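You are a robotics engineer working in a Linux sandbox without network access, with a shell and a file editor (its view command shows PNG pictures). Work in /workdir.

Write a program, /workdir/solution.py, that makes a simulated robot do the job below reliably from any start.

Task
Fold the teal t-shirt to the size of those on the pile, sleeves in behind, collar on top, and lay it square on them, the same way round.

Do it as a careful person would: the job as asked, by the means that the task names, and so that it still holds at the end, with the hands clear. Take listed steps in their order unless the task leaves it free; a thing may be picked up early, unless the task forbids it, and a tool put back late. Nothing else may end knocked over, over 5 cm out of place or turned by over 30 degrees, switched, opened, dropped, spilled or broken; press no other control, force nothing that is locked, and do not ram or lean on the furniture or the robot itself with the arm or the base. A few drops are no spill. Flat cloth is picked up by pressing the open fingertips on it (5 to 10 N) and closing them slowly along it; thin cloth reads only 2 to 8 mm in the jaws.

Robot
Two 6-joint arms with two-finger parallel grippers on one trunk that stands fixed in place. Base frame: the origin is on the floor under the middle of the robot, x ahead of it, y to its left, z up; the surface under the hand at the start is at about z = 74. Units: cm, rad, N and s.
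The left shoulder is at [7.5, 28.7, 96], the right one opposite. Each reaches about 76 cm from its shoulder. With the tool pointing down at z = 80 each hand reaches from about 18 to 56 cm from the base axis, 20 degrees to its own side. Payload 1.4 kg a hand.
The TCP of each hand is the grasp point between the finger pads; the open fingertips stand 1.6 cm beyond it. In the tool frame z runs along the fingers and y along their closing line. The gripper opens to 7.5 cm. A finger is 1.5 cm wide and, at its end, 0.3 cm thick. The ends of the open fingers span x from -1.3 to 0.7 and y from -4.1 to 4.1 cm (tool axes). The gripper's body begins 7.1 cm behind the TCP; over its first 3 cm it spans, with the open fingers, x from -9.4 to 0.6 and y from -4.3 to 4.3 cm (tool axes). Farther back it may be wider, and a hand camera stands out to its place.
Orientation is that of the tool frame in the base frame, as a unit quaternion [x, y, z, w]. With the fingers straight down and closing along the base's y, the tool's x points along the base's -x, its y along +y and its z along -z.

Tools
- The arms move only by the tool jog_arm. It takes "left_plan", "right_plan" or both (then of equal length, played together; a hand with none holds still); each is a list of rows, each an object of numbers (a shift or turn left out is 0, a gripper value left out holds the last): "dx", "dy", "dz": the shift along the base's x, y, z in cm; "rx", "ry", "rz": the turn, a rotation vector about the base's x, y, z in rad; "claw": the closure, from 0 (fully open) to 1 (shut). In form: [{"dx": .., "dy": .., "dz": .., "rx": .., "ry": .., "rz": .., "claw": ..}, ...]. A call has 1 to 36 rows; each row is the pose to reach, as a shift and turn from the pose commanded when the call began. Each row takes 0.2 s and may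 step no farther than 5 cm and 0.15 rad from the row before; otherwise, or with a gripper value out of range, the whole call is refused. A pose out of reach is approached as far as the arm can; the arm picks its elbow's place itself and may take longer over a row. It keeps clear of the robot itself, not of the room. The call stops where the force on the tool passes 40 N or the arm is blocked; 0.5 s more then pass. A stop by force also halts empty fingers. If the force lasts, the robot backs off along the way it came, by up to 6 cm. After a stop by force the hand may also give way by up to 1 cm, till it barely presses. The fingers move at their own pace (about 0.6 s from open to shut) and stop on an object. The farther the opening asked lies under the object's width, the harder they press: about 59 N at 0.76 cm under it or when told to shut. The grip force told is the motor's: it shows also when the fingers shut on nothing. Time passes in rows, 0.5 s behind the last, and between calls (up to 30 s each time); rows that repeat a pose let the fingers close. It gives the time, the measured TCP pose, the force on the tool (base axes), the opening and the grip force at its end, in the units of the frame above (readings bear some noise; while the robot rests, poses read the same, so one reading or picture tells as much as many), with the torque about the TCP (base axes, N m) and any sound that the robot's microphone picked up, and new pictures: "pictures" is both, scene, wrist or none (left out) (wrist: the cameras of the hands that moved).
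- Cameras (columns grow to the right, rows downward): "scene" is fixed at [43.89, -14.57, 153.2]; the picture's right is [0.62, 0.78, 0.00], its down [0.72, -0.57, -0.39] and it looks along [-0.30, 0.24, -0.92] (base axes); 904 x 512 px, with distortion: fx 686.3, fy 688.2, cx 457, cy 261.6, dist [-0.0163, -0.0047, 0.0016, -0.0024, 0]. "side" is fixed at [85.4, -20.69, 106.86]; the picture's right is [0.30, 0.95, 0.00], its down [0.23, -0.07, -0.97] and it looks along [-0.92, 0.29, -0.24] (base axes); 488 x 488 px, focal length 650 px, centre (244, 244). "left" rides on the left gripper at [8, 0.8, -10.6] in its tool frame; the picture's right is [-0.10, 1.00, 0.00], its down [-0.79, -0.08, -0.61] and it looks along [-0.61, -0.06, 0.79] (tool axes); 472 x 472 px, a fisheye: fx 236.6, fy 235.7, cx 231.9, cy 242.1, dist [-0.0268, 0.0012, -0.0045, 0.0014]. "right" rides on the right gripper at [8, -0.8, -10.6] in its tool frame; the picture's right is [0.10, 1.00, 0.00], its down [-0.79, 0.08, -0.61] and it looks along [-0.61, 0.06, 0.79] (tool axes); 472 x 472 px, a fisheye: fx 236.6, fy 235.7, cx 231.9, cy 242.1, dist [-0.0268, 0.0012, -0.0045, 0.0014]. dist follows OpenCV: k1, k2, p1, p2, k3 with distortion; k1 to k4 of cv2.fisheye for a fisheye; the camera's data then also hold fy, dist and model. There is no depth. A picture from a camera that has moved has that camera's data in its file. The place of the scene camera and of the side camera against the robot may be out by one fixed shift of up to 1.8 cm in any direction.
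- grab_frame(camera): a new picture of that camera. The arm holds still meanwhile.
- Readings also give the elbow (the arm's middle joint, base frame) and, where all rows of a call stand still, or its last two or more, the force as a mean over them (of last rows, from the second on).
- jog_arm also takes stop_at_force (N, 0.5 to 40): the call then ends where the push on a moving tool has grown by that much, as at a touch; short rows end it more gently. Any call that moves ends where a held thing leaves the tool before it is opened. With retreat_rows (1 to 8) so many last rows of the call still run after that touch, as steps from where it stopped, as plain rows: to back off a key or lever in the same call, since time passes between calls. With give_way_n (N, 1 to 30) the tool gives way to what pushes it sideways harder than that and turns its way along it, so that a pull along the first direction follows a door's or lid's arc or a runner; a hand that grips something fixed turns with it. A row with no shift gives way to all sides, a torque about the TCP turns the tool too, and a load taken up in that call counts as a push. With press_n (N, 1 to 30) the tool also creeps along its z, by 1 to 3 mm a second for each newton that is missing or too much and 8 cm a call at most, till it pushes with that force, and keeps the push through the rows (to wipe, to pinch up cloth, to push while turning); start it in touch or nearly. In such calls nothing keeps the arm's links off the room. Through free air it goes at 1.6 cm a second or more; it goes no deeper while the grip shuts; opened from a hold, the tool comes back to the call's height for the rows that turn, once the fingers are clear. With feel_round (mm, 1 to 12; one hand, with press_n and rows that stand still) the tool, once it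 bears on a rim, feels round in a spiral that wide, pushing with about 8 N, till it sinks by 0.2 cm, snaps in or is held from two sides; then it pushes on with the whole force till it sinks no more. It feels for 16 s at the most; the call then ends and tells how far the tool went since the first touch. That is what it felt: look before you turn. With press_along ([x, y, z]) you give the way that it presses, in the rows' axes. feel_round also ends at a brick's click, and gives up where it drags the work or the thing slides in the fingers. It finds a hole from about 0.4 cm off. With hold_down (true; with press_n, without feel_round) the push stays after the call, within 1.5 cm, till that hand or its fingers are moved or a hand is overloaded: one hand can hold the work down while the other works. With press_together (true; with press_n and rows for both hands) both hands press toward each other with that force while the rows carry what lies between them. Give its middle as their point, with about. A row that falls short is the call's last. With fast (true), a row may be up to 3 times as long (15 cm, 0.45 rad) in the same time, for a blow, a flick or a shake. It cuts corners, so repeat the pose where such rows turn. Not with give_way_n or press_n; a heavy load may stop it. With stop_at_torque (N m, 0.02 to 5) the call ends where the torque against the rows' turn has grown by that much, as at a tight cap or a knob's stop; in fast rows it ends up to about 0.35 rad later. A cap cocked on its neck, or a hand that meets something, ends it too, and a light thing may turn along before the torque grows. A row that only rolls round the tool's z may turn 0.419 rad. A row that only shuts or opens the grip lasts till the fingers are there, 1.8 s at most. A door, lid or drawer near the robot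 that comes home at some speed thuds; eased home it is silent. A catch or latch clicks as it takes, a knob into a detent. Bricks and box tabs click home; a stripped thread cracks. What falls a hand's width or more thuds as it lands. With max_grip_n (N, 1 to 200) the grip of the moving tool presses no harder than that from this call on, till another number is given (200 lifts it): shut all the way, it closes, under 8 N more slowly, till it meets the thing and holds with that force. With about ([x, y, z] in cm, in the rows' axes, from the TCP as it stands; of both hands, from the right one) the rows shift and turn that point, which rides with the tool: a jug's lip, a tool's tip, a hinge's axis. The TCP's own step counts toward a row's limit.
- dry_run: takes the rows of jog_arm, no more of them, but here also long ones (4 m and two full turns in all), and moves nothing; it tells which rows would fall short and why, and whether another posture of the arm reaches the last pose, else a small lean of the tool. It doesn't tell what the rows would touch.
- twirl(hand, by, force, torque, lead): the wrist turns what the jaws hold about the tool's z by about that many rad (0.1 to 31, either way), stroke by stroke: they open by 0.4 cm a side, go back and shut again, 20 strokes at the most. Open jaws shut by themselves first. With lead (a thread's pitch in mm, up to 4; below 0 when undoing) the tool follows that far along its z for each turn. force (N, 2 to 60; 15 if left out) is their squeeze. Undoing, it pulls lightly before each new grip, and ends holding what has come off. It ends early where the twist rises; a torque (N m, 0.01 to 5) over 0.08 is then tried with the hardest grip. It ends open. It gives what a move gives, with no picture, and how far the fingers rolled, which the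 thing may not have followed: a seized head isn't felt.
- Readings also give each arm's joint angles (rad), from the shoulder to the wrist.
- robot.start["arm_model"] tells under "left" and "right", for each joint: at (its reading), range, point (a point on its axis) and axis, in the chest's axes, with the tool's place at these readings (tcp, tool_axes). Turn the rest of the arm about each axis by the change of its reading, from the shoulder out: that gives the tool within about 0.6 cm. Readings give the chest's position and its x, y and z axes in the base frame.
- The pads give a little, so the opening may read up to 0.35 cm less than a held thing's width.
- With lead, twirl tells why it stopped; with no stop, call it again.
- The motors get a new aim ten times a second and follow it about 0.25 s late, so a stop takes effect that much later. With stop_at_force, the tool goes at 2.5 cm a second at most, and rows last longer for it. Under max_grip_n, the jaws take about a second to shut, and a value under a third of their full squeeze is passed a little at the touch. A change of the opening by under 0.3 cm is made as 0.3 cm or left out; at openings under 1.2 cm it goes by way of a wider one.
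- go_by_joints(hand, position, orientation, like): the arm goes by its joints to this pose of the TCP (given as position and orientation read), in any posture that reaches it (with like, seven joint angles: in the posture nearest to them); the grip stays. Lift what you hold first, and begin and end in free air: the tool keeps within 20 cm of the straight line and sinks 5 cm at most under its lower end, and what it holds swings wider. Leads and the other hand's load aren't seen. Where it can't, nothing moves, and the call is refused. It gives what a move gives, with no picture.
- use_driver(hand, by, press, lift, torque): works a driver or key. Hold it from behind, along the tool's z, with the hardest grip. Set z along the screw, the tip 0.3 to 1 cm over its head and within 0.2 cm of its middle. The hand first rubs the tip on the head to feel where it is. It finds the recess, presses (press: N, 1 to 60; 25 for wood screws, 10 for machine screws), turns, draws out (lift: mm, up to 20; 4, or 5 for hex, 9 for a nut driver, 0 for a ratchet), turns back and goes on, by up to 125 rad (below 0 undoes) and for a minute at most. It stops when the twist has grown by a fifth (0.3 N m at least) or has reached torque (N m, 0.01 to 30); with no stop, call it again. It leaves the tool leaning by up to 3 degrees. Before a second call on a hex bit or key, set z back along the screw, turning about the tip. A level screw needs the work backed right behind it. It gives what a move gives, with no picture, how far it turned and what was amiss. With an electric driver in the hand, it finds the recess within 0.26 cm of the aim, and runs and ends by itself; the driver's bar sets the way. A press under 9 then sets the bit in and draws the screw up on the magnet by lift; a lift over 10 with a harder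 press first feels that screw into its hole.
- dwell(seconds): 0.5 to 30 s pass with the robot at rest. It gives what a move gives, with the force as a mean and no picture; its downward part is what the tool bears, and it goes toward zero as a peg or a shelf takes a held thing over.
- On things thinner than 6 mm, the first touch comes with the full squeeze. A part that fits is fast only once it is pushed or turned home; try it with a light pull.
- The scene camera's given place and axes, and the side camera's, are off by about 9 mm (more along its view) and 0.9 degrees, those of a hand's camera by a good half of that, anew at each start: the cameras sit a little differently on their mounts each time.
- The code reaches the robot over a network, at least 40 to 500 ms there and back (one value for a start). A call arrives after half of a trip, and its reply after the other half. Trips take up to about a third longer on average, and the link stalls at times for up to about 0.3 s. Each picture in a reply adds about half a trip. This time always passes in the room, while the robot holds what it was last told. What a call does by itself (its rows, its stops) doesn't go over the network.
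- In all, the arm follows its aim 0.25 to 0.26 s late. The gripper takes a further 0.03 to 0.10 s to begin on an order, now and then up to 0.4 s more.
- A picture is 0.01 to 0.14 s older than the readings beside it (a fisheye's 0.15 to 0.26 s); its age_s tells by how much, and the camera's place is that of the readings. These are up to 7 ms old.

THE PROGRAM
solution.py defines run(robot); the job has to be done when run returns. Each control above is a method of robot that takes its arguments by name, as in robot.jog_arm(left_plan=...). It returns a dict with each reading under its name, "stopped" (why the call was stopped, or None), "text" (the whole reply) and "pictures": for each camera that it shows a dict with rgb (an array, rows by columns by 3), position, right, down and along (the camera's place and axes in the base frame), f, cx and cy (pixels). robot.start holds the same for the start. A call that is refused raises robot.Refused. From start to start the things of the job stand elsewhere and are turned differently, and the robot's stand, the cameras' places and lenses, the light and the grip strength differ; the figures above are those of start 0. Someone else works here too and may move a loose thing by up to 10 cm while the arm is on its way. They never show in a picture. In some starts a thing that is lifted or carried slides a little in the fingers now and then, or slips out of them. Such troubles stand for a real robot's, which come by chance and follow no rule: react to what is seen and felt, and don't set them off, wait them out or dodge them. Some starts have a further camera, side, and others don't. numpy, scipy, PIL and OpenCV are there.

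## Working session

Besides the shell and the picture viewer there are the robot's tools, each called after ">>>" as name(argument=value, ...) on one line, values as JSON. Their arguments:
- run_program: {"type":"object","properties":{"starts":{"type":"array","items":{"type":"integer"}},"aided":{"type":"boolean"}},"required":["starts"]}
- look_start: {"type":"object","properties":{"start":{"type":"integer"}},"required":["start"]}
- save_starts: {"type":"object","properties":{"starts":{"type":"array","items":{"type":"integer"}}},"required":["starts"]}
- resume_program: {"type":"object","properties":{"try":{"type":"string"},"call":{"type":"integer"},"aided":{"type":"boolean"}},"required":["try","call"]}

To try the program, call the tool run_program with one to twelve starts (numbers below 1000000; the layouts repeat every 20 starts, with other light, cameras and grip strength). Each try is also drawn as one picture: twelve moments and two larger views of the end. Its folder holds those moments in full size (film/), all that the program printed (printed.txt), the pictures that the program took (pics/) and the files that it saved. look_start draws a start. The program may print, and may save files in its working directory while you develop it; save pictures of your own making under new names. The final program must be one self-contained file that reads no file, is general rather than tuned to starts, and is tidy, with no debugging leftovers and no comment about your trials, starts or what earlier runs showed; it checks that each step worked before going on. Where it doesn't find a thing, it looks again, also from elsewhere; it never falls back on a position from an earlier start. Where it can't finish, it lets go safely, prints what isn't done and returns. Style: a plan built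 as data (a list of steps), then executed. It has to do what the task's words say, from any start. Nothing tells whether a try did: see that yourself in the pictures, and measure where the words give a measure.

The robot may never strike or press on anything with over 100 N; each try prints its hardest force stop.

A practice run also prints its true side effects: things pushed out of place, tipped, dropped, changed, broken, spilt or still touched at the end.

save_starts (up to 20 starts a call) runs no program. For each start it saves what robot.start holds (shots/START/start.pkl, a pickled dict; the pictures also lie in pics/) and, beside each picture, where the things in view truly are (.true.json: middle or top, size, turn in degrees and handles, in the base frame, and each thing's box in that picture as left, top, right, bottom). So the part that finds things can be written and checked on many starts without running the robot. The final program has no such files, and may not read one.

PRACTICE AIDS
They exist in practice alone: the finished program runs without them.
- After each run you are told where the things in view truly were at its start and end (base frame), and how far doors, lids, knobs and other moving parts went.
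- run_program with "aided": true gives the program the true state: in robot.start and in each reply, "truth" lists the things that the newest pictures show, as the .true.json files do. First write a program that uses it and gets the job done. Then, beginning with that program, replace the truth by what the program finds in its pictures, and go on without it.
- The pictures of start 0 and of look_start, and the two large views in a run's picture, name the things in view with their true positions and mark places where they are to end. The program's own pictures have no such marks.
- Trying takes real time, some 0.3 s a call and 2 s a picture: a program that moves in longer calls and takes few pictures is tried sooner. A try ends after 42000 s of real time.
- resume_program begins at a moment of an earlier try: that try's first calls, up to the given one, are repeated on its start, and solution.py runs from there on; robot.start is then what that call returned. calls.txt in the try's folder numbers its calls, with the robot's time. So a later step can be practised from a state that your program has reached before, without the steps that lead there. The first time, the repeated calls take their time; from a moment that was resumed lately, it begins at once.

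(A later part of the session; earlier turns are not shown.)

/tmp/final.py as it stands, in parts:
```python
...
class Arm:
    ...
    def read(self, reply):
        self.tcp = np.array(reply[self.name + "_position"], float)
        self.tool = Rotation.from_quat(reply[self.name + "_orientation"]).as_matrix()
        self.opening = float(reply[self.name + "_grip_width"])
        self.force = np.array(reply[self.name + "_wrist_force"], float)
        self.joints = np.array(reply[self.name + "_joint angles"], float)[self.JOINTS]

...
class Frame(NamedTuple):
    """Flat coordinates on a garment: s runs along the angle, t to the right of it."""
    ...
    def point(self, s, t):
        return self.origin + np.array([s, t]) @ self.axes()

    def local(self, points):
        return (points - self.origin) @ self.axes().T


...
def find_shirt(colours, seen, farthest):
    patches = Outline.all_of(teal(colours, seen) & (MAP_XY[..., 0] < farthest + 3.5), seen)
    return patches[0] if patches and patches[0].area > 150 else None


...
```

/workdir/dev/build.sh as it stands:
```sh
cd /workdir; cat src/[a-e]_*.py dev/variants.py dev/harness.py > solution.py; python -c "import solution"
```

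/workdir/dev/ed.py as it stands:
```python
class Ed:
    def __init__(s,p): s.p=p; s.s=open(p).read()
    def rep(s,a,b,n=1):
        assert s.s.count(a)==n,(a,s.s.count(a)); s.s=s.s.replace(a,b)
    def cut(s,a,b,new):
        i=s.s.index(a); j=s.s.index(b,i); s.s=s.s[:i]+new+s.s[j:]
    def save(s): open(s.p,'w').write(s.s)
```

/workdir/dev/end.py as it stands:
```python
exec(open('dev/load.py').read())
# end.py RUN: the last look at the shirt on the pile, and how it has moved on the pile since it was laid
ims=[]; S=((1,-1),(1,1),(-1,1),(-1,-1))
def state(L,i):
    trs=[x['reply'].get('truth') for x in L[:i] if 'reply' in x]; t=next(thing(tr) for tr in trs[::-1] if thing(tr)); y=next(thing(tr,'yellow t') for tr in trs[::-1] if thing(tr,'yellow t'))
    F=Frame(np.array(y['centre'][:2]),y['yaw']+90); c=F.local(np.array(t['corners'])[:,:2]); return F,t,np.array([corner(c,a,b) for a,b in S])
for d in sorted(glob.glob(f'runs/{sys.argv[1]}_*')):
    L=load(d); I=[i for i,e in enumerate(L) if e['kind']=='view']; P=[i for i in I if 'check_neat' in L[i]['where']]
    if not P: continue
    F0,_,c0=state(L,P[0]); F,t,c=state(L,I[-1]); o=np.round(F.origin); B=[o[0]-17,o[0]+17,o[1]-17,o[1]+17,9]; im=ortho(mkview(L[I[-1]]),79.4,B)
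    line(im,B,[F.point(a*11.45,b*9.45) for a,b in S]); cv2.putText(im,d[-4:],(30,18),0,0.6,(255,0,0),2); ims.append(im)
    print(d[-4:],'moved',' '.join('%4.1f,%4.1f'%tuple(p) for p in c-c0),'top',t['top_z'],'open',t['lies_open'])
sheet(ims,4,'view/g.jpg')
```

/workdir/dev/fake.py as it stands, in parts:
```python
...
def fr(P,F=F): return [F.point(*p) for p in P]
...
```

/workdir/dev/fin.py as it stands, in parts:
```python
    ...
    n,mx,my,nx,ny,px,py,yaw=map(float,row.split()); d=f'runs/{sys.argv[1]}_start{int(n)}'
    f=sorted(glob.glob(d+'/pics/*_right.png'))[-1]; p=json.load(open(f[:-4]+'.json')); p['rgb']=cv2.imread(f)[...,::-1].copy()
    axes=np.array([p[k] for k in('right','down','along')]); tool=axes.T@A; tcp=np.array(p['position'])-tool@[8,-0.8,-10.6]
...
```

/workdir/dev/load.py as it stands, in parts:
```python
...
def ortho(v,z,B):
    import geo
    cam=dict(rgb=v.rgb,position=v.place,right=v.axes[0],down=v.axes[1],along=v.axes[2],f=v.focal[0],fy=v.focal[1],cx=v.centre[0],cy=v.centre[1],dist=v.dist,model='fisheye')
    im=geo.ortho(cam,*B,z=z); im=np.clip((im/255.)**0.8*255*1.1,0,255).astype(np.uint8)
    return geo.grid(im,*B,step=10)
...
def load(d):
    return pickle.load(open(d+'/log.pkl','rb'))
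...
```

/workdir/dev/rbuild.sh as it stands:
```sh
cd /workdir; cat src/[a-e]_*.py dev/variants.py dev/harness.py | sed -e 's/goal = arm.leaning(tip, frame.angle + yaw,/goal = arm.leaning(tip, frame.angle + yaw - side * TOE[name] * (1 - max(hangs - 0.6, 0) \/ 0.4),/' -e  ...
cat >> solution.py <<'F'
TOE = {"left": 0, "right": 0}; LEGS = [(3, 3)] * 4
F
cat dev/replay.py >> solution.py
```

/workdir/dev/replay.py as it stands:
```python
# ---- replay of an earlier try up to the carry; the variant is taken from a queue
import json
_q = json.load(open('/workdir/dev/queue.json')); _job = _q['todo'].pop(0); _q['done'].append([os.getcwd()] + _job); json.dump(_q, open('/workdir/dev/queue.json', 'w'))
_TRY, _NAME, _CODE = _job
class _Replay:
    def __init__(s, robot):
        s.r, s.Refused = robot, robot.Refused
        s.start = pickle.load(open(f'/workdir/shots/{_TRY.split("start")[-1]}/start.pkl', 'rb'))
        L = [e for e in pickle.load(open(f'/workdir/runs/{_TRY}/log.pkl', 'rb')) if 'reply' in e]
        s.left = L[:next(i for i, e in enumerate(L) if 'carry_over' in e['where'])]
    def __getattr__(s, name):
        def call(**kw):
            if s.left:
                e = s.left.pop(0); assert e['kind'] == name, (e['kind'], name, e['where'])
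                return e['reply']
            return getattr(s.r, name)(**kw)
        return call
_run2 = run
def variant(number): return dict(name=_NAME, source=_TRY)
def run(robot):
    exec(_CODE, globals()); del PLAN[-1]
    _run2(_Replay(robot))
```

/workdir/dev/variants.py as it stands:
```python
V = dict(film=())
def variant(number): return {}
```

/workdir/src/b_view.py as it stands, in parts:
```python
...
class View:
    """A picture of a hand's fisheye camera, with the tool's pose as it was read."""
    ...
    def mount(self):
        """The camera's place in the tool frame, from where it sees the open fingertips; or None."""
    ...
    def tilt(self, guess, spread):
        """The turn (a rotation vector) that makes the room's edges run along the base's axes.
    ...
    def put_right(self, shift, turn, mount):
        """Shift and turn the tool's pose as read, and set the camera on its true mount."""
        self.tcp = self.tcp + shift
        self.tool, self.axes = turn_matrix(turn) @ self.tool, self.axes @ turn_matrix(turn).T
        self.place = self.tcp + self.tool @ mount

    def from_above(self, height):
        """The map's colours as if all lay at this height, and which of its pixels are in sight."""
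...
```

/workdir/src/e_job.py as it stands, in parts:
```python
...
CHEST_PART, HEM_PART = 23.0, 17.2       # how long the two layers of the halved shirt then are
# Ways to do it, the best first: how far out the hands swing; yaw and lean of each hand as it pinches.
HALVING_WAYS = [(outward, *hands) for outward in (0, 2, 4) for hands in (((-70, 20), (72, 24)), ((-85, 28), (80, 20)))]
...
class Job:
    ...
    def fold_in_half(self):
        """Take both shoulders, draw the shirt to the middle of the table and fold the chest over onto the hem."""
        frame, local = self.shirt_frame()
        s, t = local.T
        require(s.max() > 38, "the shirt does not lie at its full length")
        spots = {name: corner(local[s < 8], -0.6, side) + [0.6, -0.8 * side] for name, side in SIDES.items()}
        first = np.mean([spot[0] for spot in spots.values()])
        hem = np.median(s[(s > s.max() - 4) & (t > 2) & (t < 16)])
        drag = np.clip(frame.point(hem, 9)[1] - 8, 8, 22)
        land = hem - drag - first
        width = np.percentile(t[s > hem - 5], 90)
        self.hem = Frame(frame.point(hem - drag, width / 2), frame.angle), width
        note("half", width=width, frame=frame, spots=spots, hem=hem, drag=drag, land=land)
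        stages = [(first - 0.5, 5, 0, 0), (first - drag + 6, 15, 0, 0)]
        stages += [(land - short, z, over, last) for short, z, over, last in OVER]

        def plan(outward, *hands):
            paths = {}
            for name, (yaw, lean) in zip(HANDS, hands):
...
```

>>> resume_program(try="046_start8307", call=59, aided=true)

```text
start 8307: the program ran to its end; ended at 184 s after 23 calls; force stops 0; side effects: tee pile was pushed out of place; picture: runs/056_start8307/film.png
truly, at the start (base frame, cm): teal t-shirt middle [30.7, -2.2, 75.2], its own corners (two of the hem, then the upper outer ends) [[36.2, 15.5, 75.1], [32.0, 12.2, 74.2], [44.5, 3.9, 74.9], [33.3, -11.6, 74.6]], the middle of its top edge [34.0, -19.6, 74.2], 47% lying open; folded yellow t-shirt middle [32.5, -40.8, 77.1], turned -71.0 degrees; folded white t-shirt middle [32.3, -40.3, 75.0], turned -74.0 degrees; bread basket middle [69.0, 34.0, 76.0], turned 90.0 degrees; checked napkin middle [68.9, -0.5, 75.3], its own corners [[83.1, 14.2, 74.0], [57.3, 17.0, 74.0], [58.0, -17.0, 74.0], [74.2, -18.6, 74.0]], 65% lying open
truly, at the end (base frame, cm): teal t-shirt middle [29.9, -31.1, 79.6], its own corners (two of the hem, then the upper outer ends) [[34.7, -26.5, 79.0], [33.8, -32.4, 79.1], [32.4, -37.9, 80.1], [32.1, -30.9, 78.7]], the middle of its top edge [41.6, -32.2, 78.3], 28% lying open; folded yellow t-shirt middle [31.6, -30.7, 77.1], turned -90.0 degrees; folded white t-shirt middle [31.4, -30.7, 75.0], turned -90.0 degrees; bread basket middle [69.0, 34.0, 76.0], turned 90.0 degrees
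The shirt lies folded on the pile.
```

```bash
cd /workdir; python dev/rv.py
```

```text
Traceback (most recent call last):
  File "/workdir/dev/rv.py", line 1, in <module>
    exec(open('dev/load.py').read())
    ~~~~^^^^^^^^^^^^^^^^^^^^^^^^^^^^
  File "<string>", line 18, in <module>
  File "/workdir/solution.py", line 1318, in <module>
    _q = json.load(open('/workdir/dev/queue.json')); _job = _q['todo'].pop(0); _q['done'].append([os.getcwd()] + _job); json.dump(_q, open('/workdir/dev/queue.json', 'w'))
                                                            ~~~~~~~~~~~~~~^^^
IndexError: pop from empty list
```

View /workdir/view/g.jpg

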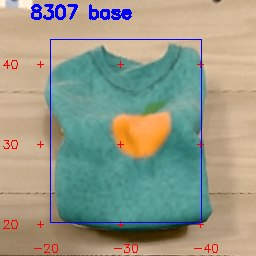

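```bash
cd /workdir; sh dev/build.sh; python dev/rv.py; python -c "
import json; print([j[2] for j in json.load(open('dev/queue.json'))['done']])"
```

```text
8307 base       loss  3.1 neck [-1.8  1.6] back  0.6 front -1.4 wF 18.3 wB 18.3 top  4.7 open 0.29 [0, 0, -82, 29]
8307 toe15      loss  4.0 neck [-2.2  0.7] back  1.2 front -1.5 wF 18.1 wB 18.6 top  5.4 open 0.27 [0, 0, -82, 29]
8307 toe15      loss  4.0 neck [-2.2  0.7] back  1.2 front -1.5 wF 18.1 wB 18.6 top  5.4 open 0.27 [0, 0, -82, 29]
8307 pitch      loss  3.3 neck [-1.3  1.5] back  1.3 front -1.9 wF 17.2 wB 18.4 top  4.3 open 0.27 [0, 0, -58, 38]
8307 steep      loss  4.2 neck [-1.3  1.3] back  2.2 front -1.6 wF 19.0 wB 18.7 top  5.1 open 0.28 [0, 0, -82, 29]
8307 slow       loss  3.2 neck [-1.4  1.5] back  1.1 front -1.4 wF 18.0 wB 18.4 top  4.4 open 0.28 [0, 0, -82, 29]
['base', 'toe15', 'toe15', 'pitch', 'steep', 'slow']
```

View /workdir/view/g.jpg

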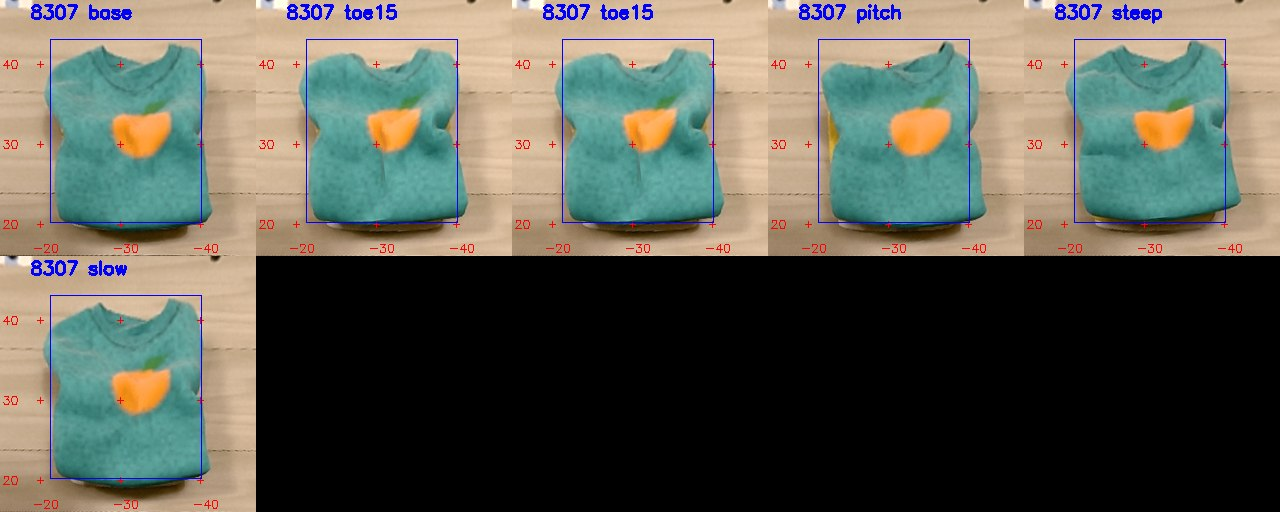

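```bash
cd /workdir; cat > /tmp/s.py <<'E'
exec(open('dev/load.py').read())
A=Rotation.from_matrix(np.array([[0.10,1,0],[-0.79,0.08,-0.61],[-0.61,0.06,0.79]])).as_matrix()
for row in open('runs/050.txt'):
    n,mx,my,nx,ny,px,py,yaw=map(float,row.split()); d=f'runs/050_start{int(n)}'
    f=sorted(glob.glob(d+'/pics/*_right.png'))[-1]; p=json.load(open(f[:-4]+'.json')); p['rgb']=cv2.imread(f)[...,::-1].copy()
    axes=np.array([p[k] for k in('right','down','along')]); tool=axes.T@A; tcp=np.array(p['position'])-tool@[8,-0.8,-10.6]
    v=View(p,tcp,tool,7.5); m=v.mount(); m=np.array([8,-0.8,-10.6]) if m is None else m
    v.put_right(np.zeros(3),v.tilt(v.tilt(np.zeros(3),3.5)[0],0.5)[0],m); o=find_shirt(*v.from_above(79.5),99)
    box=o.box(yaw+90)[0]; fr=Frame(box.point(box.local(o.print)[:,0].min(),0),box.angle); s,t=fr.local(o.points).T
    print(int(n),np.array([s[np.abs(t-p)<0.8].max(initial=0) for p in np.linspace(-7,7,8)]))
E
python /tmp/s.py; python dev/co.py 049
cat > /tmp/e3.py <<'E'
exec(open('dev/ed.py').read()); e=Ed('src/e_job.py')
e.rep('''# Ways to do it, the best first: how far out''','''# For a pile at these x, the shoulders go so much less far: over a near pile the right hand cannot lean enough to
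# hold up a long collar end.
SHOULDERS_SHORT = (33, 37), (1.6, 0)
# Ways to do it, the best first: how far out''')
e.rep("land = hem - drag - first\n","land = hem - drag - first - np.interp(self.pile.origin[0], *SHOULDERS_SHORT)\n")
e.save()
E
python /tmp/e3.py; cat > dev/variants.py <<'E'
V = dict(film=())
def variant(number):
    k = number // 20 % 12
    return dict(SHOULDERS_SHORT=((33, 37), ((1.4, 2.6)[k % 2] if k < 10 else 1.6, 0)))
E
sh dev/build.sh; timeout 500 python dev/fake.py 4 10 2>&1 | tail -3
```

```text
101000 [14.5 14.6 14.3 14.4 14.3 14.3 14.4 14.3]
101025 [12.8 13.5 14.  13.5 13.2 13.2 13.5 13.8]
101047 [13.4 13.2 12.8 12.2 11.7 12.3 13.7 14.4]
101069 [13.8 14.4 14.2 13.9 13.8 13.9 13.9 13.7]
101092 [13.7 14.2 14.9 14.3 13.8 14.  14.5 14.3]
101115 [13.2 13.8 14.  13.  13.2 13.8 14.  13.5]
101137 [13.8 14.2 13.6 13.7 14.1 14.4 14.3 14. ]
101143 [13.7 14.4 15.2 14.5 14.4 14.4 14.7 15.4]
101171 [14.2 15.  15.  14.2 14.  14.5 14.5 13.8]
101196 [13.5 14.2 14.6 14.1 13.7 13.9 13.7 13.5]
101218 [13.7 14.2 14.6 13.8 13.3 13.5 14.6 14.5]
101239 [14.3 14.8 15.3 14.7 14.3 14.6 14.9 14.6]
 20.2 049 8987 [12.5 13.1 13.3 12.5 12.4 12.5 13.6 12.8] med 12.6 mid 12.6 hid 0.00 open 0.29
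 20.6 049 9114 [14.4 15.1 14.8 14.2 14.1 14.5 14.5 13.9] med 14.4 mid 14.4 hid 0.00 open 0.30
 20.7 049 9072 [13.7 14.1 13.9 13.6 13.7 14.  14.  14.1] med 13.9 mid 13.8 hid 0.00 open 0.30
 20.9 049 8922 [14.1 14.4 14.7 14.1 13.4 13.5 14.  14.1] med 14.1 mid 13.9 hid 0.00 open 0.30
 20.9 049 8966 [13.7 14.7 14.7 14.4 14.  14.4 15.  14.7] med 14.5 mid 14.4 hid 0.00 open 0.30
 21.2 049 9008 [13.6 14.4 14.3 13.4 13.4 13.6 13.9 13.2] med 13.6 mid 13.7 hid 0.00 open 0.30
 21.3 049 8880 [12.6 14.1 13.7 13.7 13.6 13.4 13.5 12.9] med 13.6 mid 13.6 hid 0.00 open 0.29
 21.3 049 9029 [14.5 15.1 14.4 14.  14.  14.5 14.8 13.9] med 14.4 mid 14.2 hid 0.00 open 0.31
 21.5 049 8944 [13.3 14.4 14.3 13.8 13.7 13.9 14.3 13.8] med 13.9 mid 13.9 hid 0.00 open 0.30
 21.6 049 8901 [13.3 14.3 14.2 13.7 13.7 14.  14.5 14.5] med 14.1 mid 13.9 hid 0.00 open 0.30
 21.7 049 9050 [13.8 14.1 14.8 14.3 13.7 13.5 13.6 13.8] med 13.8 mid 14.1 hid 0.00 open 0.29
 21.8 049 9093 [14.1 14.7 15.4 14.7 14.4 14.6 15.2 15.6] med 14.7 mid 14.8 hid 0.00 open 0.31
Not done: leave it smooth and square there (it has not the pile's size).
0, 0.01]}
```

>>> run_program(starts=[9127,9147,9167,9187,9207,9227,9247,9267,9287,9307,9325,9358], aided=true)

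```text
start 9127: the program ran to its end; ended at 197 s after 83 calls; force stops 0; side effects: none; picture: runs/057_start9127/film.png
truly, at the start (base frame, cm): teal t-shirt middle [30.7, -2.2, 75.2], its own corners (two of the hem, then the upper outer ends) [[36.2, 15.5, 75.1], [32.0, 12.2, 74.2], [44.5, 3.9, 74.9], [33.3, -11.6, 74.6]], the middle of its top edge [34.0, -19.6, 74.2], 47% lying open; folded yellow t-shirt middle [32.5, -40.8, 77.1], turned -71.0 degrees; folded white t-shirt middle [32.3, -40.3, 75.0], turned -74.0 degrees
truly, at the end (base frame, cm): teal t-shirt middle [30.4, -40.2, 79.4], its own corners (two of the hem, then the upper outer ends) [[34.7, -34.4, 79.0], [37.6, -41.9, 79.0], [34.4, -43.4, 79.8], [32.4, -41.2, 80.7]], the middle of its top edge [42.1, -37.9, 78.8], 30% lying open; folded yellow t-shirt middle [32.1, -40.1, 77.1], turned -75.0 degrees; folded white t-shirt middle [32.1, -39.7, 75.0], turned -77.0 degrees; bread basket middle [69.0, 34.0, 76.0], turned 90.0 degrees
The shirt lies folded on the pile.

start 9147: the program ran to its end; ended at 165 s after 80 calls; force stops 0; side effects: none; picture: runs/057_start9147/film.png
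truly, at the start (base frame, cm): teal t-shirt middle [30.7, -2.2, 75.2], its own corners (two of the hem, then the upper outer ends) [[36.2, 15.5, 75.1], [32.0, 12.2, 74.2], [44.5, 3.9, 74.9], [33.3, -11.6, 74.6]], the middle of its top edge [34.0, -19.6, 74.2], 47% lying open; folded yellow t-shirt middle [32.5, -40.8, 77.1], turned -71.0 degrees; folded white t-shirt middle [32.3, -40.3, 75.0], turned -74.0 degrees
truly, at the end (base frame, cm): teal t-shirt middle [32.0, -40.0, 79.2], its own corners (two of the hem, then the upper outer ends) [[37.7, -32.9, 79.0], [39.5, -41.4, 79.1], [35.8, -37.5, 78.7], [33.7, -41.1, 79.3]], the middle of its top edge [43.7, -37.8, 78.3], 30% lying open; folded yellow t-shirt middle [32.8, -39.4, 77.1], turned -74.0 degrees; folded white t-shirt middle [32.7, -39.3, 75.0], turned -74.0 degrees; bread basket middle [69.0, 34.0, 76.0], turned 90.0 degrees
The shirt lies folded on the pile.

start 9167: the program ran to its end; ended at 190 s after 79 calls; force stops 0; side effects: none; picture: runs/057_start9167/film.png
truly, at the start (base frame, cm): teal t-shirt middle [30.7, -2.2, 75.2], its own corners (two of the hem, then the upper outer ends) [[36.2, 15.5, 75.1], [32.0, 12.2, 74.2], [44.5, 3.9, 74.9], [33.3, -11.6, 74.6]], the middle of its top edge [34.0, -19.6, 74.2], 47% lying open; folded yellow t-shirt middle [32.5, -40.8, 77.1], turned -71.0 degrees; folded white t-shirt middle [32.3, -40.3, 75.0], turned -74.0 degrees
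truly, at the end (base frame, cm): teal t-shirt middle [29.6, -40.9, 79.5], its own corners (two of the hem, then the upper outer ends) [[22.7, -48.4, 77.7], [37.1, -39.8, 78.6], [29.2, -50.3, 78.1], [28.5, -34.0, 78.3]], the middle of its top edge [42.5, -39.5, 78.3], 31% lying open; folded yellow t-shirt middle [31.9, -39.7, 77.1], turned -76.0 degrees; folded white t-shirt middle [31.8, -39.3, 75.0], turned -77.0 degrees; bread basket middle [69.0, 34.0, 76.0], turned 90.0 degrees
Not done: leave it smooth and square there (its edges are off the pile's).

start 9187: the program ran to its end; ended at 169 s after 85 calls; force stops 0; side effects: none; picture: runs/057_start9187/film.png
truly, at the start (base frame, cm): teal t-shirt middle [30.7, -2.2, 75.2], its own corners (two of the hem, then the upper outer ends) [[36.2, 15.5, 75.1], [32.0, 12.2, 74.2], [44.5, 3.9, 74.9], [33.3, -11.6, 74.6]], the middle of its top edge [34.0, -19.6, 74.2], 47% lying open; folded yellow t-shirt middle [32.5, -40.8, 77.1], turned -71.0 degrees; folded white t-shirt middle [32.3, -40.3, 75.0], turned -74.0 degrees; checked napkin middle [68.9, -0.5, 75.3], its own corners [[83.1, 14.2, 74.0], [57.3, 17.0, 74.0], [58.0, -17.0, 74.0], [74.2, -18.6, 74.0]], 65% lying open
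truly, at the end (base frame, cm): teal t-shirt middle [31.5, -40.9, 79.5], its own corners (two of the hem, then the upper outer ends) [[36.9, -33.8, 79.1], [37.8, -40.5, 79.4], [35.3, -46.4, 80.1], [31.2, -36.0, 79.1]], the middle of its top edge [42.4, -38.8, 78.3], 29% lying open; folded yellow t-shirt middle [32.4, -40.3, 77.1], turned -74.0 degrees; folded white t-shirt middle [32.3, -40.1, 75.0], turned -75.0 degrees; bread basket middle [69.0, 34.0, 76.0], turned 90.0 degrees
The shirt lies folded on the pile.

start 9207: the program ran to its end; ended at 181 s after 95 calls; force stops 0; side effects: none; picture: runs/057_start9207/film.png
truly, at the start (base frame, cm): teal t-shirt middle [30.7, -2.2, 75.2], its own corners (two of the hem, then the upper outer ends) [[36.2, 15.5, 75.1], [32.0, 12.2, 74.2], [44.5, 3.9, 74.9], [33.3, -11.6, 74.6]], the middle of its top edge [34.0, -19.6, 74.2], 47% lying open; folded yellow t-shirt middle [32.5, -40.8, 77.1], turned -71.0 degrees; folded white t-shirt middle [32.3, -40.3, 75.0], turned -74.0 degrees; checked napkin middle [68.9, -0.5, 75.3], its own corners [[83.1, 14.2, 74.0], [57.3, 17.0, 74.0], [58.0, -17.0, 74.0], [74.2, -18.6, 74.0]], 65% lying open
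truly, at the end (base frame, cm): teal t-shirt middle [31.5, -40.7, 79.5], its own corners (two of the hem, then the upper outer ends) [[36.1, -34.4, 79.0], [36.5, -40.5, 79.0], [34.3, -46.9, 80.1], [30.2, -37.9, 79.3]], the middle of its top edge [43.2, -39.1, 78.3], 30% lying open; folded yellow t-shirt middle [32.6, -39.7, 77.1], turned -75.0 degrees; folded white t-shirt middle [32.5, -39.4, 75.0], turned -76.0 degrees; bread basket middle [69.0, 34.0, 76.0], turned 90.0 degrees; wooden cruet stand middle [63.6, -34.0, 75.3], turned 90.0 degrees
The shirt lies folded on the pile.

start 9227: the program ran to its end; ended at 171 s after 83 calls; force stops 0; side effects: none; picture: runs/057_start9227/film.png
truly, at the start (base frame, cm): teal t-shirt middle [30.7, -2.2, 75.2], its own corners (two of the hem, then the upper outer ends) [[36.2, 15.5, 75.1], [32.0, 12.2, 74.2], [44.5, 3.9, 74.9], [33.3, -11.6, 74.6]], the middle of its top edge [34.0, -19.6, 74.2], 47% lying open; folded yellow t-shirt middle [32.5, -40.8, 77.1], turned -71.0 degrees; folded white t-shirt middle [32.3, -40.3, 75.0], turned -74.0 degrees
truly, at the end (base frame, cm): teal t-shirt middle [31.0, -40.3, 79.4], its own corners (two of the hem, then the upper outer ends) [[37.5, -31.9, 79.2], [38.4, -42.2, 78.9], [33.7, -45.6, 80.2], [31.1, -40.5, 78.9]], the middle of its top edge [42.1, -38.1, 78.3], 29% lying open; folded yellow t-shirt middle [32.3, -40.1, 77.1], turned -76.0 degrees; folded white t-shirt middle [32.2, -39.6, 75.0], turned -77.0 degrees; bread basket middle [69.0, 34.0, 76.0], turned 90.0 degrees
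The shirt lies folded on the pile.

start 9247: the program ran to its end; ended at 172 s after 84 calls; force stops 0; side effects: none; picture: runs/057_start9247/film.png
truly, at the start (base frame, cm): teal t-shirt middle [30.7, -2.2, 75.2], its own corners (two of the hem, then the upper outer ends) [[36.2, 15.5, 75.1], [32.0, 12.2, 74.2], [44.5, 3.9, 74.9], [33.3, -11.6, 74.6]], the middle of its top edge [34.0, -19.6, 74.2], 47% lying open; folded yellow t-shirt middle [32.5, -40.8, 77.1], turned -71.0 degrees; folded white t-shirt middle [32.3, -40.3, 75.0], turned -74.0 degrees; checked napkin middle [68.9, -0.5, 75.3], its own corners [[83.1, 14.2, 74.0], [57.3, 17.0, 74.0], [58.0, -17.0, 74.0], [74.2, -18.6, 74.0]], 65% lying open
truly, at the end (base frame, cm): teal t-shirt middle [31.5, -39.6, 79.5], its own corners (two of the hem, then the upper outer ends) [[37.8, -34.2, 79.1], [38.8, -39.8, 79.2], [34.5, -45.3, 80.7], [32.7, -35.8, 79.1]], the middle of its top edge [42.5, -37.7, 78.3], 29% lying open; folded yellow t-shirt middle [32.4, -39.3, 77.1], turned -78.0 degrees; folded white t-shirt middle [32.3, -38.8, 75.0], turned -78.0 degrees; bread basket middle [69.0, 34.0, 76.0], turned 90.0 degrees
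The shirt lies folded on the pile.

start 9267: the program ran to its end; ended at 172 s after 92 calls; force stops 0; side effects: none; picture: runs/057_start9267/film.png
truly, at the start (base frame, cm): teal t-shirt middle [30.7, -2.2, 75.2], its own corners (two of the hem, then the upper outer ends) [[36.2, 15.5, 75.1], [32.0, 12.2, 74.2], [44.5, 3.9, 74.9], [33.3, -11.6, 74.6]], the middle of its top edge [34.0, -19.6, 74.2], 47% lying open; folded yellow t-shirt middle [32.5, -40.8, 77.1], turned -71.0 degrees; folded white t-shirt middle [32.3, -40.3, 75.0], turned -74.0 degrees; bread basket middle [69.0, 34.0, 76.0], turned 90.0 degrees; checked napkin middle [68.9, -0.5, 75.3], its own corners [[83.1, 14.2, 74.0], [57.3, 17.0, 74.0], [58.0, -17.0, 74.0], [74.2, -18.6, 74.0]], 65% lying open
truly, at the end (base frame, cm): teal t-shirt middle [30.1, -40.0, 79.6], its own corners (two of the hem, then the upper outer ends) [[38.6, -36.3, 78.9], [37.5, -44.0, 78.9], [31.1, -43.9, 80.4], [30.1, -34.9, 79.5]], the middle of its top edge [41.4, -40.4, 78.3], 28% lying open; folded yellow t-shirt middle [31.7, -39.7, 77.1], turned -88.0 degrees; folded white t-shirt middle [31.6, -39.6, 75.0], turned -89.0 degrees; bread basket middle [69.0, 34.0, 76.0], turned 90.0 degrees
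The shirt lies folded on the pile.

start 9287: the program ran to its end; ended at 175 s after 83 calls; force stops 0; side effects: none; picture: runs/057_start9287/film.png
truly, at the start (base frame, cm): teal t-shirt middle [30.7, -2.2, 75.2], its own corners (two of the hem, then the upper outer ends) [[36.2, 15.5, 75.1], [32.0, 12.2, 74.2], [44.5, 3.9, 74.9], [33.3, -11.6, 74.6]], the middle of its top edge [34.0, -19.6, 74.2], 47% lying open; folded yellow t-shirt middle [32.5, -40.8, 77.1], turned -71.0 degrees; folded white t-shirt middle [32.3, -40.3, 75.0], turned -74.0 degrees
truly, at the end (base frame, cm): teal t-shirt middle [31.6, -40.9, 79.5], its own corners (two of the hem, then the upper outer ends) [[35.6, -35.0, 79.1], [36.5, -39.6, 79.0], [36.6, -45.6, 80.0], [33.8, -41.6, 80.8]], the middle of its top edge [43.3, -38.4, 78.7], 28% lying open; folded yellow t-shirt middle [33.0, -39.7, 77.1], turned -75.0 degrees; folded white t-shirt middle [32.8, -39.5, 75.0], turned -75.0 degrees; bread basket middle [69.0, 34.0, 76.0], turned 90.0 degrees
The shirt lies folded on the pile.

start 9307: the program ran to its end; ended at 179 s after 95 calls; force stops 0; side effects: none; picture: runs/057_start9307/film.png
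truly, at the start (base frame, cm): teal t-shirt middle [30.7, -2.2, 75.2], its own corners (two of the hem, then the upper outer ends) [[36.2, 15.5, 75.1], [32.0, 12.2, 74.2], [44.5, 3.9, 74.9], [33.3, -11.6, 74.6]], the middle of its top edge [34.0, -19.6, 74.2], 47% lying open; folded yellow t-shirt middle [32.5, -40.8, 77.1], turned -71.0 degrees; folded white t-shirt middle [32.3, -40.3, 75.0], turned -74.0 degrees; bread basket middle [69.0, 34.0, 76.0], turned 90.0 degrees; checked napkin middle [68.9, -0.5, 75.3], its own corners [[83.1, 14.2, 74.0], [57.3, 17.0, 74.0], [58.0, -17.0, 74.0], [74.2, -18.6, 74.0]], 65% lying open
truly, at the end (base frame, cm): teal t-shirt middle [31.1, -39.5, 79.5], its own corners (two of the hem, then the upper outer ends) [[36.4, -32.6, 79.0], [38.3, -39.7, 78.9], [33.3, -43.3, 79.2], [33.7, -39.4, 78.8]], the middle of its top edge [42.8, -37.8, 78.3], 29% lying open; folded yellow t-shirt middle [32.4, -39.5, 77.1], turned -78.0 degrees; folded white t-shirt middle [32.2, -39.0, 75.0], turned -78.0 degrees; bread basket middle [69.0, 34.0, 76.0], turned 90.0 degrees; wooden cruet stand middle [63.6, -34.0, 75.3], turned 90.0 degrees
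The shirt lies folded on the pile.

start 9325: the program ran to its end; ended at 126 s after 66 calls; force stops 0; side effects: none; picture: runs/057_start9325/film.png
truly, at the start (base frame, cm): teal t-shirt middle [36.2, 10.5, 75.2], its own corners (two of the hem, then the upper outer ends) [[44.6, 27.1, 75.1], [39.9, 24.5, 74.2], [50.9, 14.2, 74.8], [37.2, 0.8, 74.6]], the middle of its top edge [36.6, -7.2, 74.2], 47% lying open; folded yellow t-shirt middle [36.0, -27.9, 77.1], turned -92.0 degrees; folded white t-shirt middle [35.9, -27.8, 75.0], turned -95.0 degrees
truly, at the end (base frame, cm): teal t-shirt middle [34.8, -28.0, 79.4], its own corners (two of the hem, then the upper outer ends) [[40.5, -24.2, 79.1], [41.0, -32.2, 79.2], [38.8, -25.9, 79.2], [35.4, -29.3, 79.4]], the middle of its top edge [46.8, -29.1, 78.3], 31% lying open; folded yellow t-shirt middle [36.0, -27.9, 77.1], turned -92.0 degrees; folded white t-shirt middle [35.9, -27.8, 75.0], turned -95.0 degrees
The shirt lies folded on the pile.

start 9358: the program ran to its end; ended at 182 s after 83 calls; force stops 0; side effects: none; picture: runs/057_start9358/film.png
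truly, at the start (base frame, cm): teal t-shirt middle [46.9, 3.5, 75.2], its own corners (two of the hem, then the upper outer ends) [[50.9, 21.6, 75.1], [47.0, 18.0, 74.2], [60.2, 10.7, 74.8], [50.2, -5.7, 74.6]], the middle of its top edge [51.6, -13.6, 74.2], 47% lying open; folded yellow t-shirt middle [41.9, -34.5, 77.1], turned -84.0 degrees; folded white t-shirt middle [41.9, -33.8, 75.0], turned -86.0 degrees
truly, at the end (base frame, cm): teal t-shirt middle [40.1, -33.9, 79.6], its own corners (two of the hem, then the upper outer ends) [[45.1, -27.3, 78.7], [45.6, -36.0, 79.0], [42.7, -30.6, 78.7], [42.4, -32.9, 79.2]], the middle of its top edge [52.0, -32.4, 78.3], 30% lying open; folded yellow t-shirt middle [41.7, -33.2, 77.1], turned -84.0 degrees; folded white t-shirt middle [41.8, -32.8, 75.0], turned -84.0 degrees
The shirt lies folded on the pile.
```

```bash
cd /workdir; python dev/fp.py 057 2>/dev/null | head -15; python dev/lt.py 057; python dev/end.py 057 >/dev/null; for s in 9127 9147 9167 9187; do grep -E "# (carry|held|drift)" runs/057_start$s/log.txt | tail -3 | cut -c1-250; grep "# slip" runs/057_start$s/log.txt | tail -2 | cut -c1-120; done
```

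```text
  run     n  len0  flap Tflap  loss neck- margi   end count  drag   hem first strok    px   ang soone  head    h2
   57  9227  21.8   6.0   6.0   0.6   2.5   3.5  -1.5  16.0  16.8  42.3   2.3   1.0  31.5   2.0   0.0 -82.0   3.7
   57  9247  22.0   6.3   6.2   0.7   3.4   2.8  -1.0  16.0  18.5  43.1   2.6   1.0  31.6   1.0   0.0 -82.0   4.6
   57  9267  22.2   6.5   6.5   1.0   3.5   3.0  -3.7  11.0  17.7  42.5   2.5   1.0  31.4   2.0   0.0 -82.0   4.1
   57  9127  22.6   7.1   6.8   0.5   5.1   1.7  -1.8  18.0  17.6  42.9   2.6   1.0  31.6   3.0   0.0 -82.0   3.5
   57  9167  22.5   6.9   6.8  -0.9   3.6   3.2  -1.0  16.0  17.4  42.9   2.5   0.0  31.4   3.0   0.0 -82.0   5.2
   57  9147  22.8   7.3   7.0   0.6   4.6   2.5  -3.6  12.0  18.0  43.1   2.6   0.0  31.5   3.0   0.0 -82.0   3.5
   57  9187  22.5   6.9   7.0   1.6   4.2   2.9  -2.4  15.0  17.7  42.8   2.5   1.0  31.2   4.0   0.0 -82.0   4.4
   57  9307  22.7   7.3   7.3   1.1   4.6   2.7  -2.0  17.0  18.2  43.1   2.5   1.0  31.6   0.0   0.0 -82.0   3.6
   57  9325  23.1   7.7   7.6   0.8   5.8   1.8  -1.7  18.0  20.5  43.0   2.6   0.0  36.0  -2.0   0.0 -82.0   4.1
   57  9358  22.8   7.4   7.8   0.8   5.3   2.5  -0.9  16.0  18.0  42.7   2.5   1.0  41.1  20.0   0.0 -82.0   3.8
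   57  9287  22.9   7.5   7.9   1.8   5.6   2.3  -0.9  16.0  18.5  43.1   2.5   1.0  31.5   3.0   0.0 -82.0   4.4
   57  9207  23.0   7.6   8.0   1.3   6.0   2.0  -2.2  16.0  18.0  42.8   2.2   1.0  31.4   3.0   0.0 -82.0   4.2
mean         22.6   7.0   7.1   0.8   4.5   2.6  -1.9  15.6  18.1  42.9   2.5   0.8  32.7   3.5   0.0 -82.0   4.1
sd            0.4   0.5   0.6   0.6   1.1   0.5   0.9   2.0   0.9   0.2   0.1   0.4   2.8   5.2   0.0   0.0   0.5
  run     n  len0  hang neck1 shld1 hemL1 hemR1 neck2 shld2 hemL2 hemR2  span  lImg  back front    h1    h2   ang    px
   57    12  22.6  15.5  21.7  21.2  17.2  16.6  20.9  20.5  14.6  15.5  22.1  21.8   0.9  -1.1   3.7   4.1   3.5  32.7
sd            0.4   0.1   0.5   0.6   0.7   0.7   0.5   0.5   4.3   0.9   0.6   0.9   0.4   0.3   0.5   0.5   5.2   2.8
min          21.8  15.4  21.0  20.2  16.2  15.1  19.9  19.7   0.6  14.1  20.6  20.9  -0.1  -1.8   3.3   3.5  -2.0  31.2
max          23.1  15.8  22.8  22.4  18.7  17.6  21.9  21.3  17.6  16.6  23.3  24.4   1.6  -0.6   5.2   5.2  20.0  41.1
  # drift {'drift': [-0.94, 0.78], 'count': 18, 'end': -1.84, 'hem': [[36.11, 7.07], 90.9]}
  # carry {'place': [[35.57, -31.64], -5.28], 'hang': 15.53, 'openings': {'left': 6.51, 'right': 5.14}, 'box': [[36.38, -0.18], 90.0], 'length': 22.64, 'width': 19.25, 'spots': {'left': [4.31, -6.89], 'right': [4.11, 6.7]}, 'pile': [[31.21, -31.74], 
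  # held {'widths': {'left': 0.55, 'right': 0.78}}
  # slip {'name': 'left', 'slip': [0.5, -0.84, -0.4], 'doubt': 0.09, 'goal': [29.48, 4.13, 74.6]}
  # slip {'name': 'right', 'slip': [0.07, 0.46, 0.03], 'doubt': 0.0, 'goal': [43.08, 3.93, 74.6]}
  # drift {'drift': [-1.2, 0.43], 'count': 12, 'end': -3.65, 'hem': [[36.1, 6.86], 92.5]}
  # carry {'place': [[35.43, -31.51], -4.22], 'hang': 15.47, 'openings': {'left': 6.91, 'right': 5.28}, 'box': [[36.06, -0.66], 92.0], 'length': 22.79, 'width': 19.82, 'spots': {'left': [4.18, -6.65], 'right': [3.98, 7.55]}, 'pile': [[31.2, -31.64], 
  # held {'widths': {'left': 0.76, 'right': 0.82}}
  # slip {'name': 'left', 'slip': [0.32, -0.67, -0.35], 'doubt': 0.09, 'goal': [29.27, 3.28, 74.6]}
  # slip {'name': 'right', 'slip': [-0.12, 0.85, -0.15], 'doubt': 0.03, 'goal': [43.47, 3.58, 74.6]}
  # drift {'drift': [-0.12, -0.17], 'count': 16, 'end': -1.02, 'hem': [[34.4, 7.91], 87.25]}
  # carry {'place': [[35.52, -31.44], -4.72], 'hang': 15.57, 'openings': {'left': 6.2, 'right': 7.5}, 'box': [[35.24, -0.23], 86.0], 'length': 22.52, 'width': 19.91, 'spots': {'left': [4.41, -7.5], 'right': [4.21, 5.38]}, 'pile': [[31.07, -31.56], 2.
  # held {'widths': {'left': 0.36, 'right': 0.78}}
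  # slip {'name': 'left', 'slip': [0.44, -0.72, -0.28], 'doubt': 0.04, 'goal': [28.07, 4.69, 74.6]}
  # slip {'name': 'right', 'slip': [0.53, 0.7, -0.64], 'doubt': 0.09, 'goal': [40.91, 3.59, 74.6]}
  # drift {'drift': [-1.2, 0.38], 'count': 15, 'end': -2.45, 'hem': [[35.25, 6.81], 90.61]}
  # carry {'place': [[35.31, -31.27], -3.68], 'hang': 15.58, 'openings': {'left': 6.87, 'right': 6.08}, 'box': [[35.38, -0.96], 92.0], 'length': 22.49, 'width': 19.72, 'spots': {'left': [4.44, -6.48], 'right': [4.24, 6.85]}, 'pile': [[30.83, -31.45],
  # held {'widths': {'left': 0.79, 'right': 0.81}}
  # slip {'name': 'left', 'slip': [0.55, -0.64, -0.12], 'doubt': 0.09, 'goal': [28.75, 3.25, 74.6]}
  # slip {'name': 'right', 'slip': [0.28, 0.03, -0.06], 'doubt': 0.0, 'goal': [42.07, 3.51, 74.6]}
```

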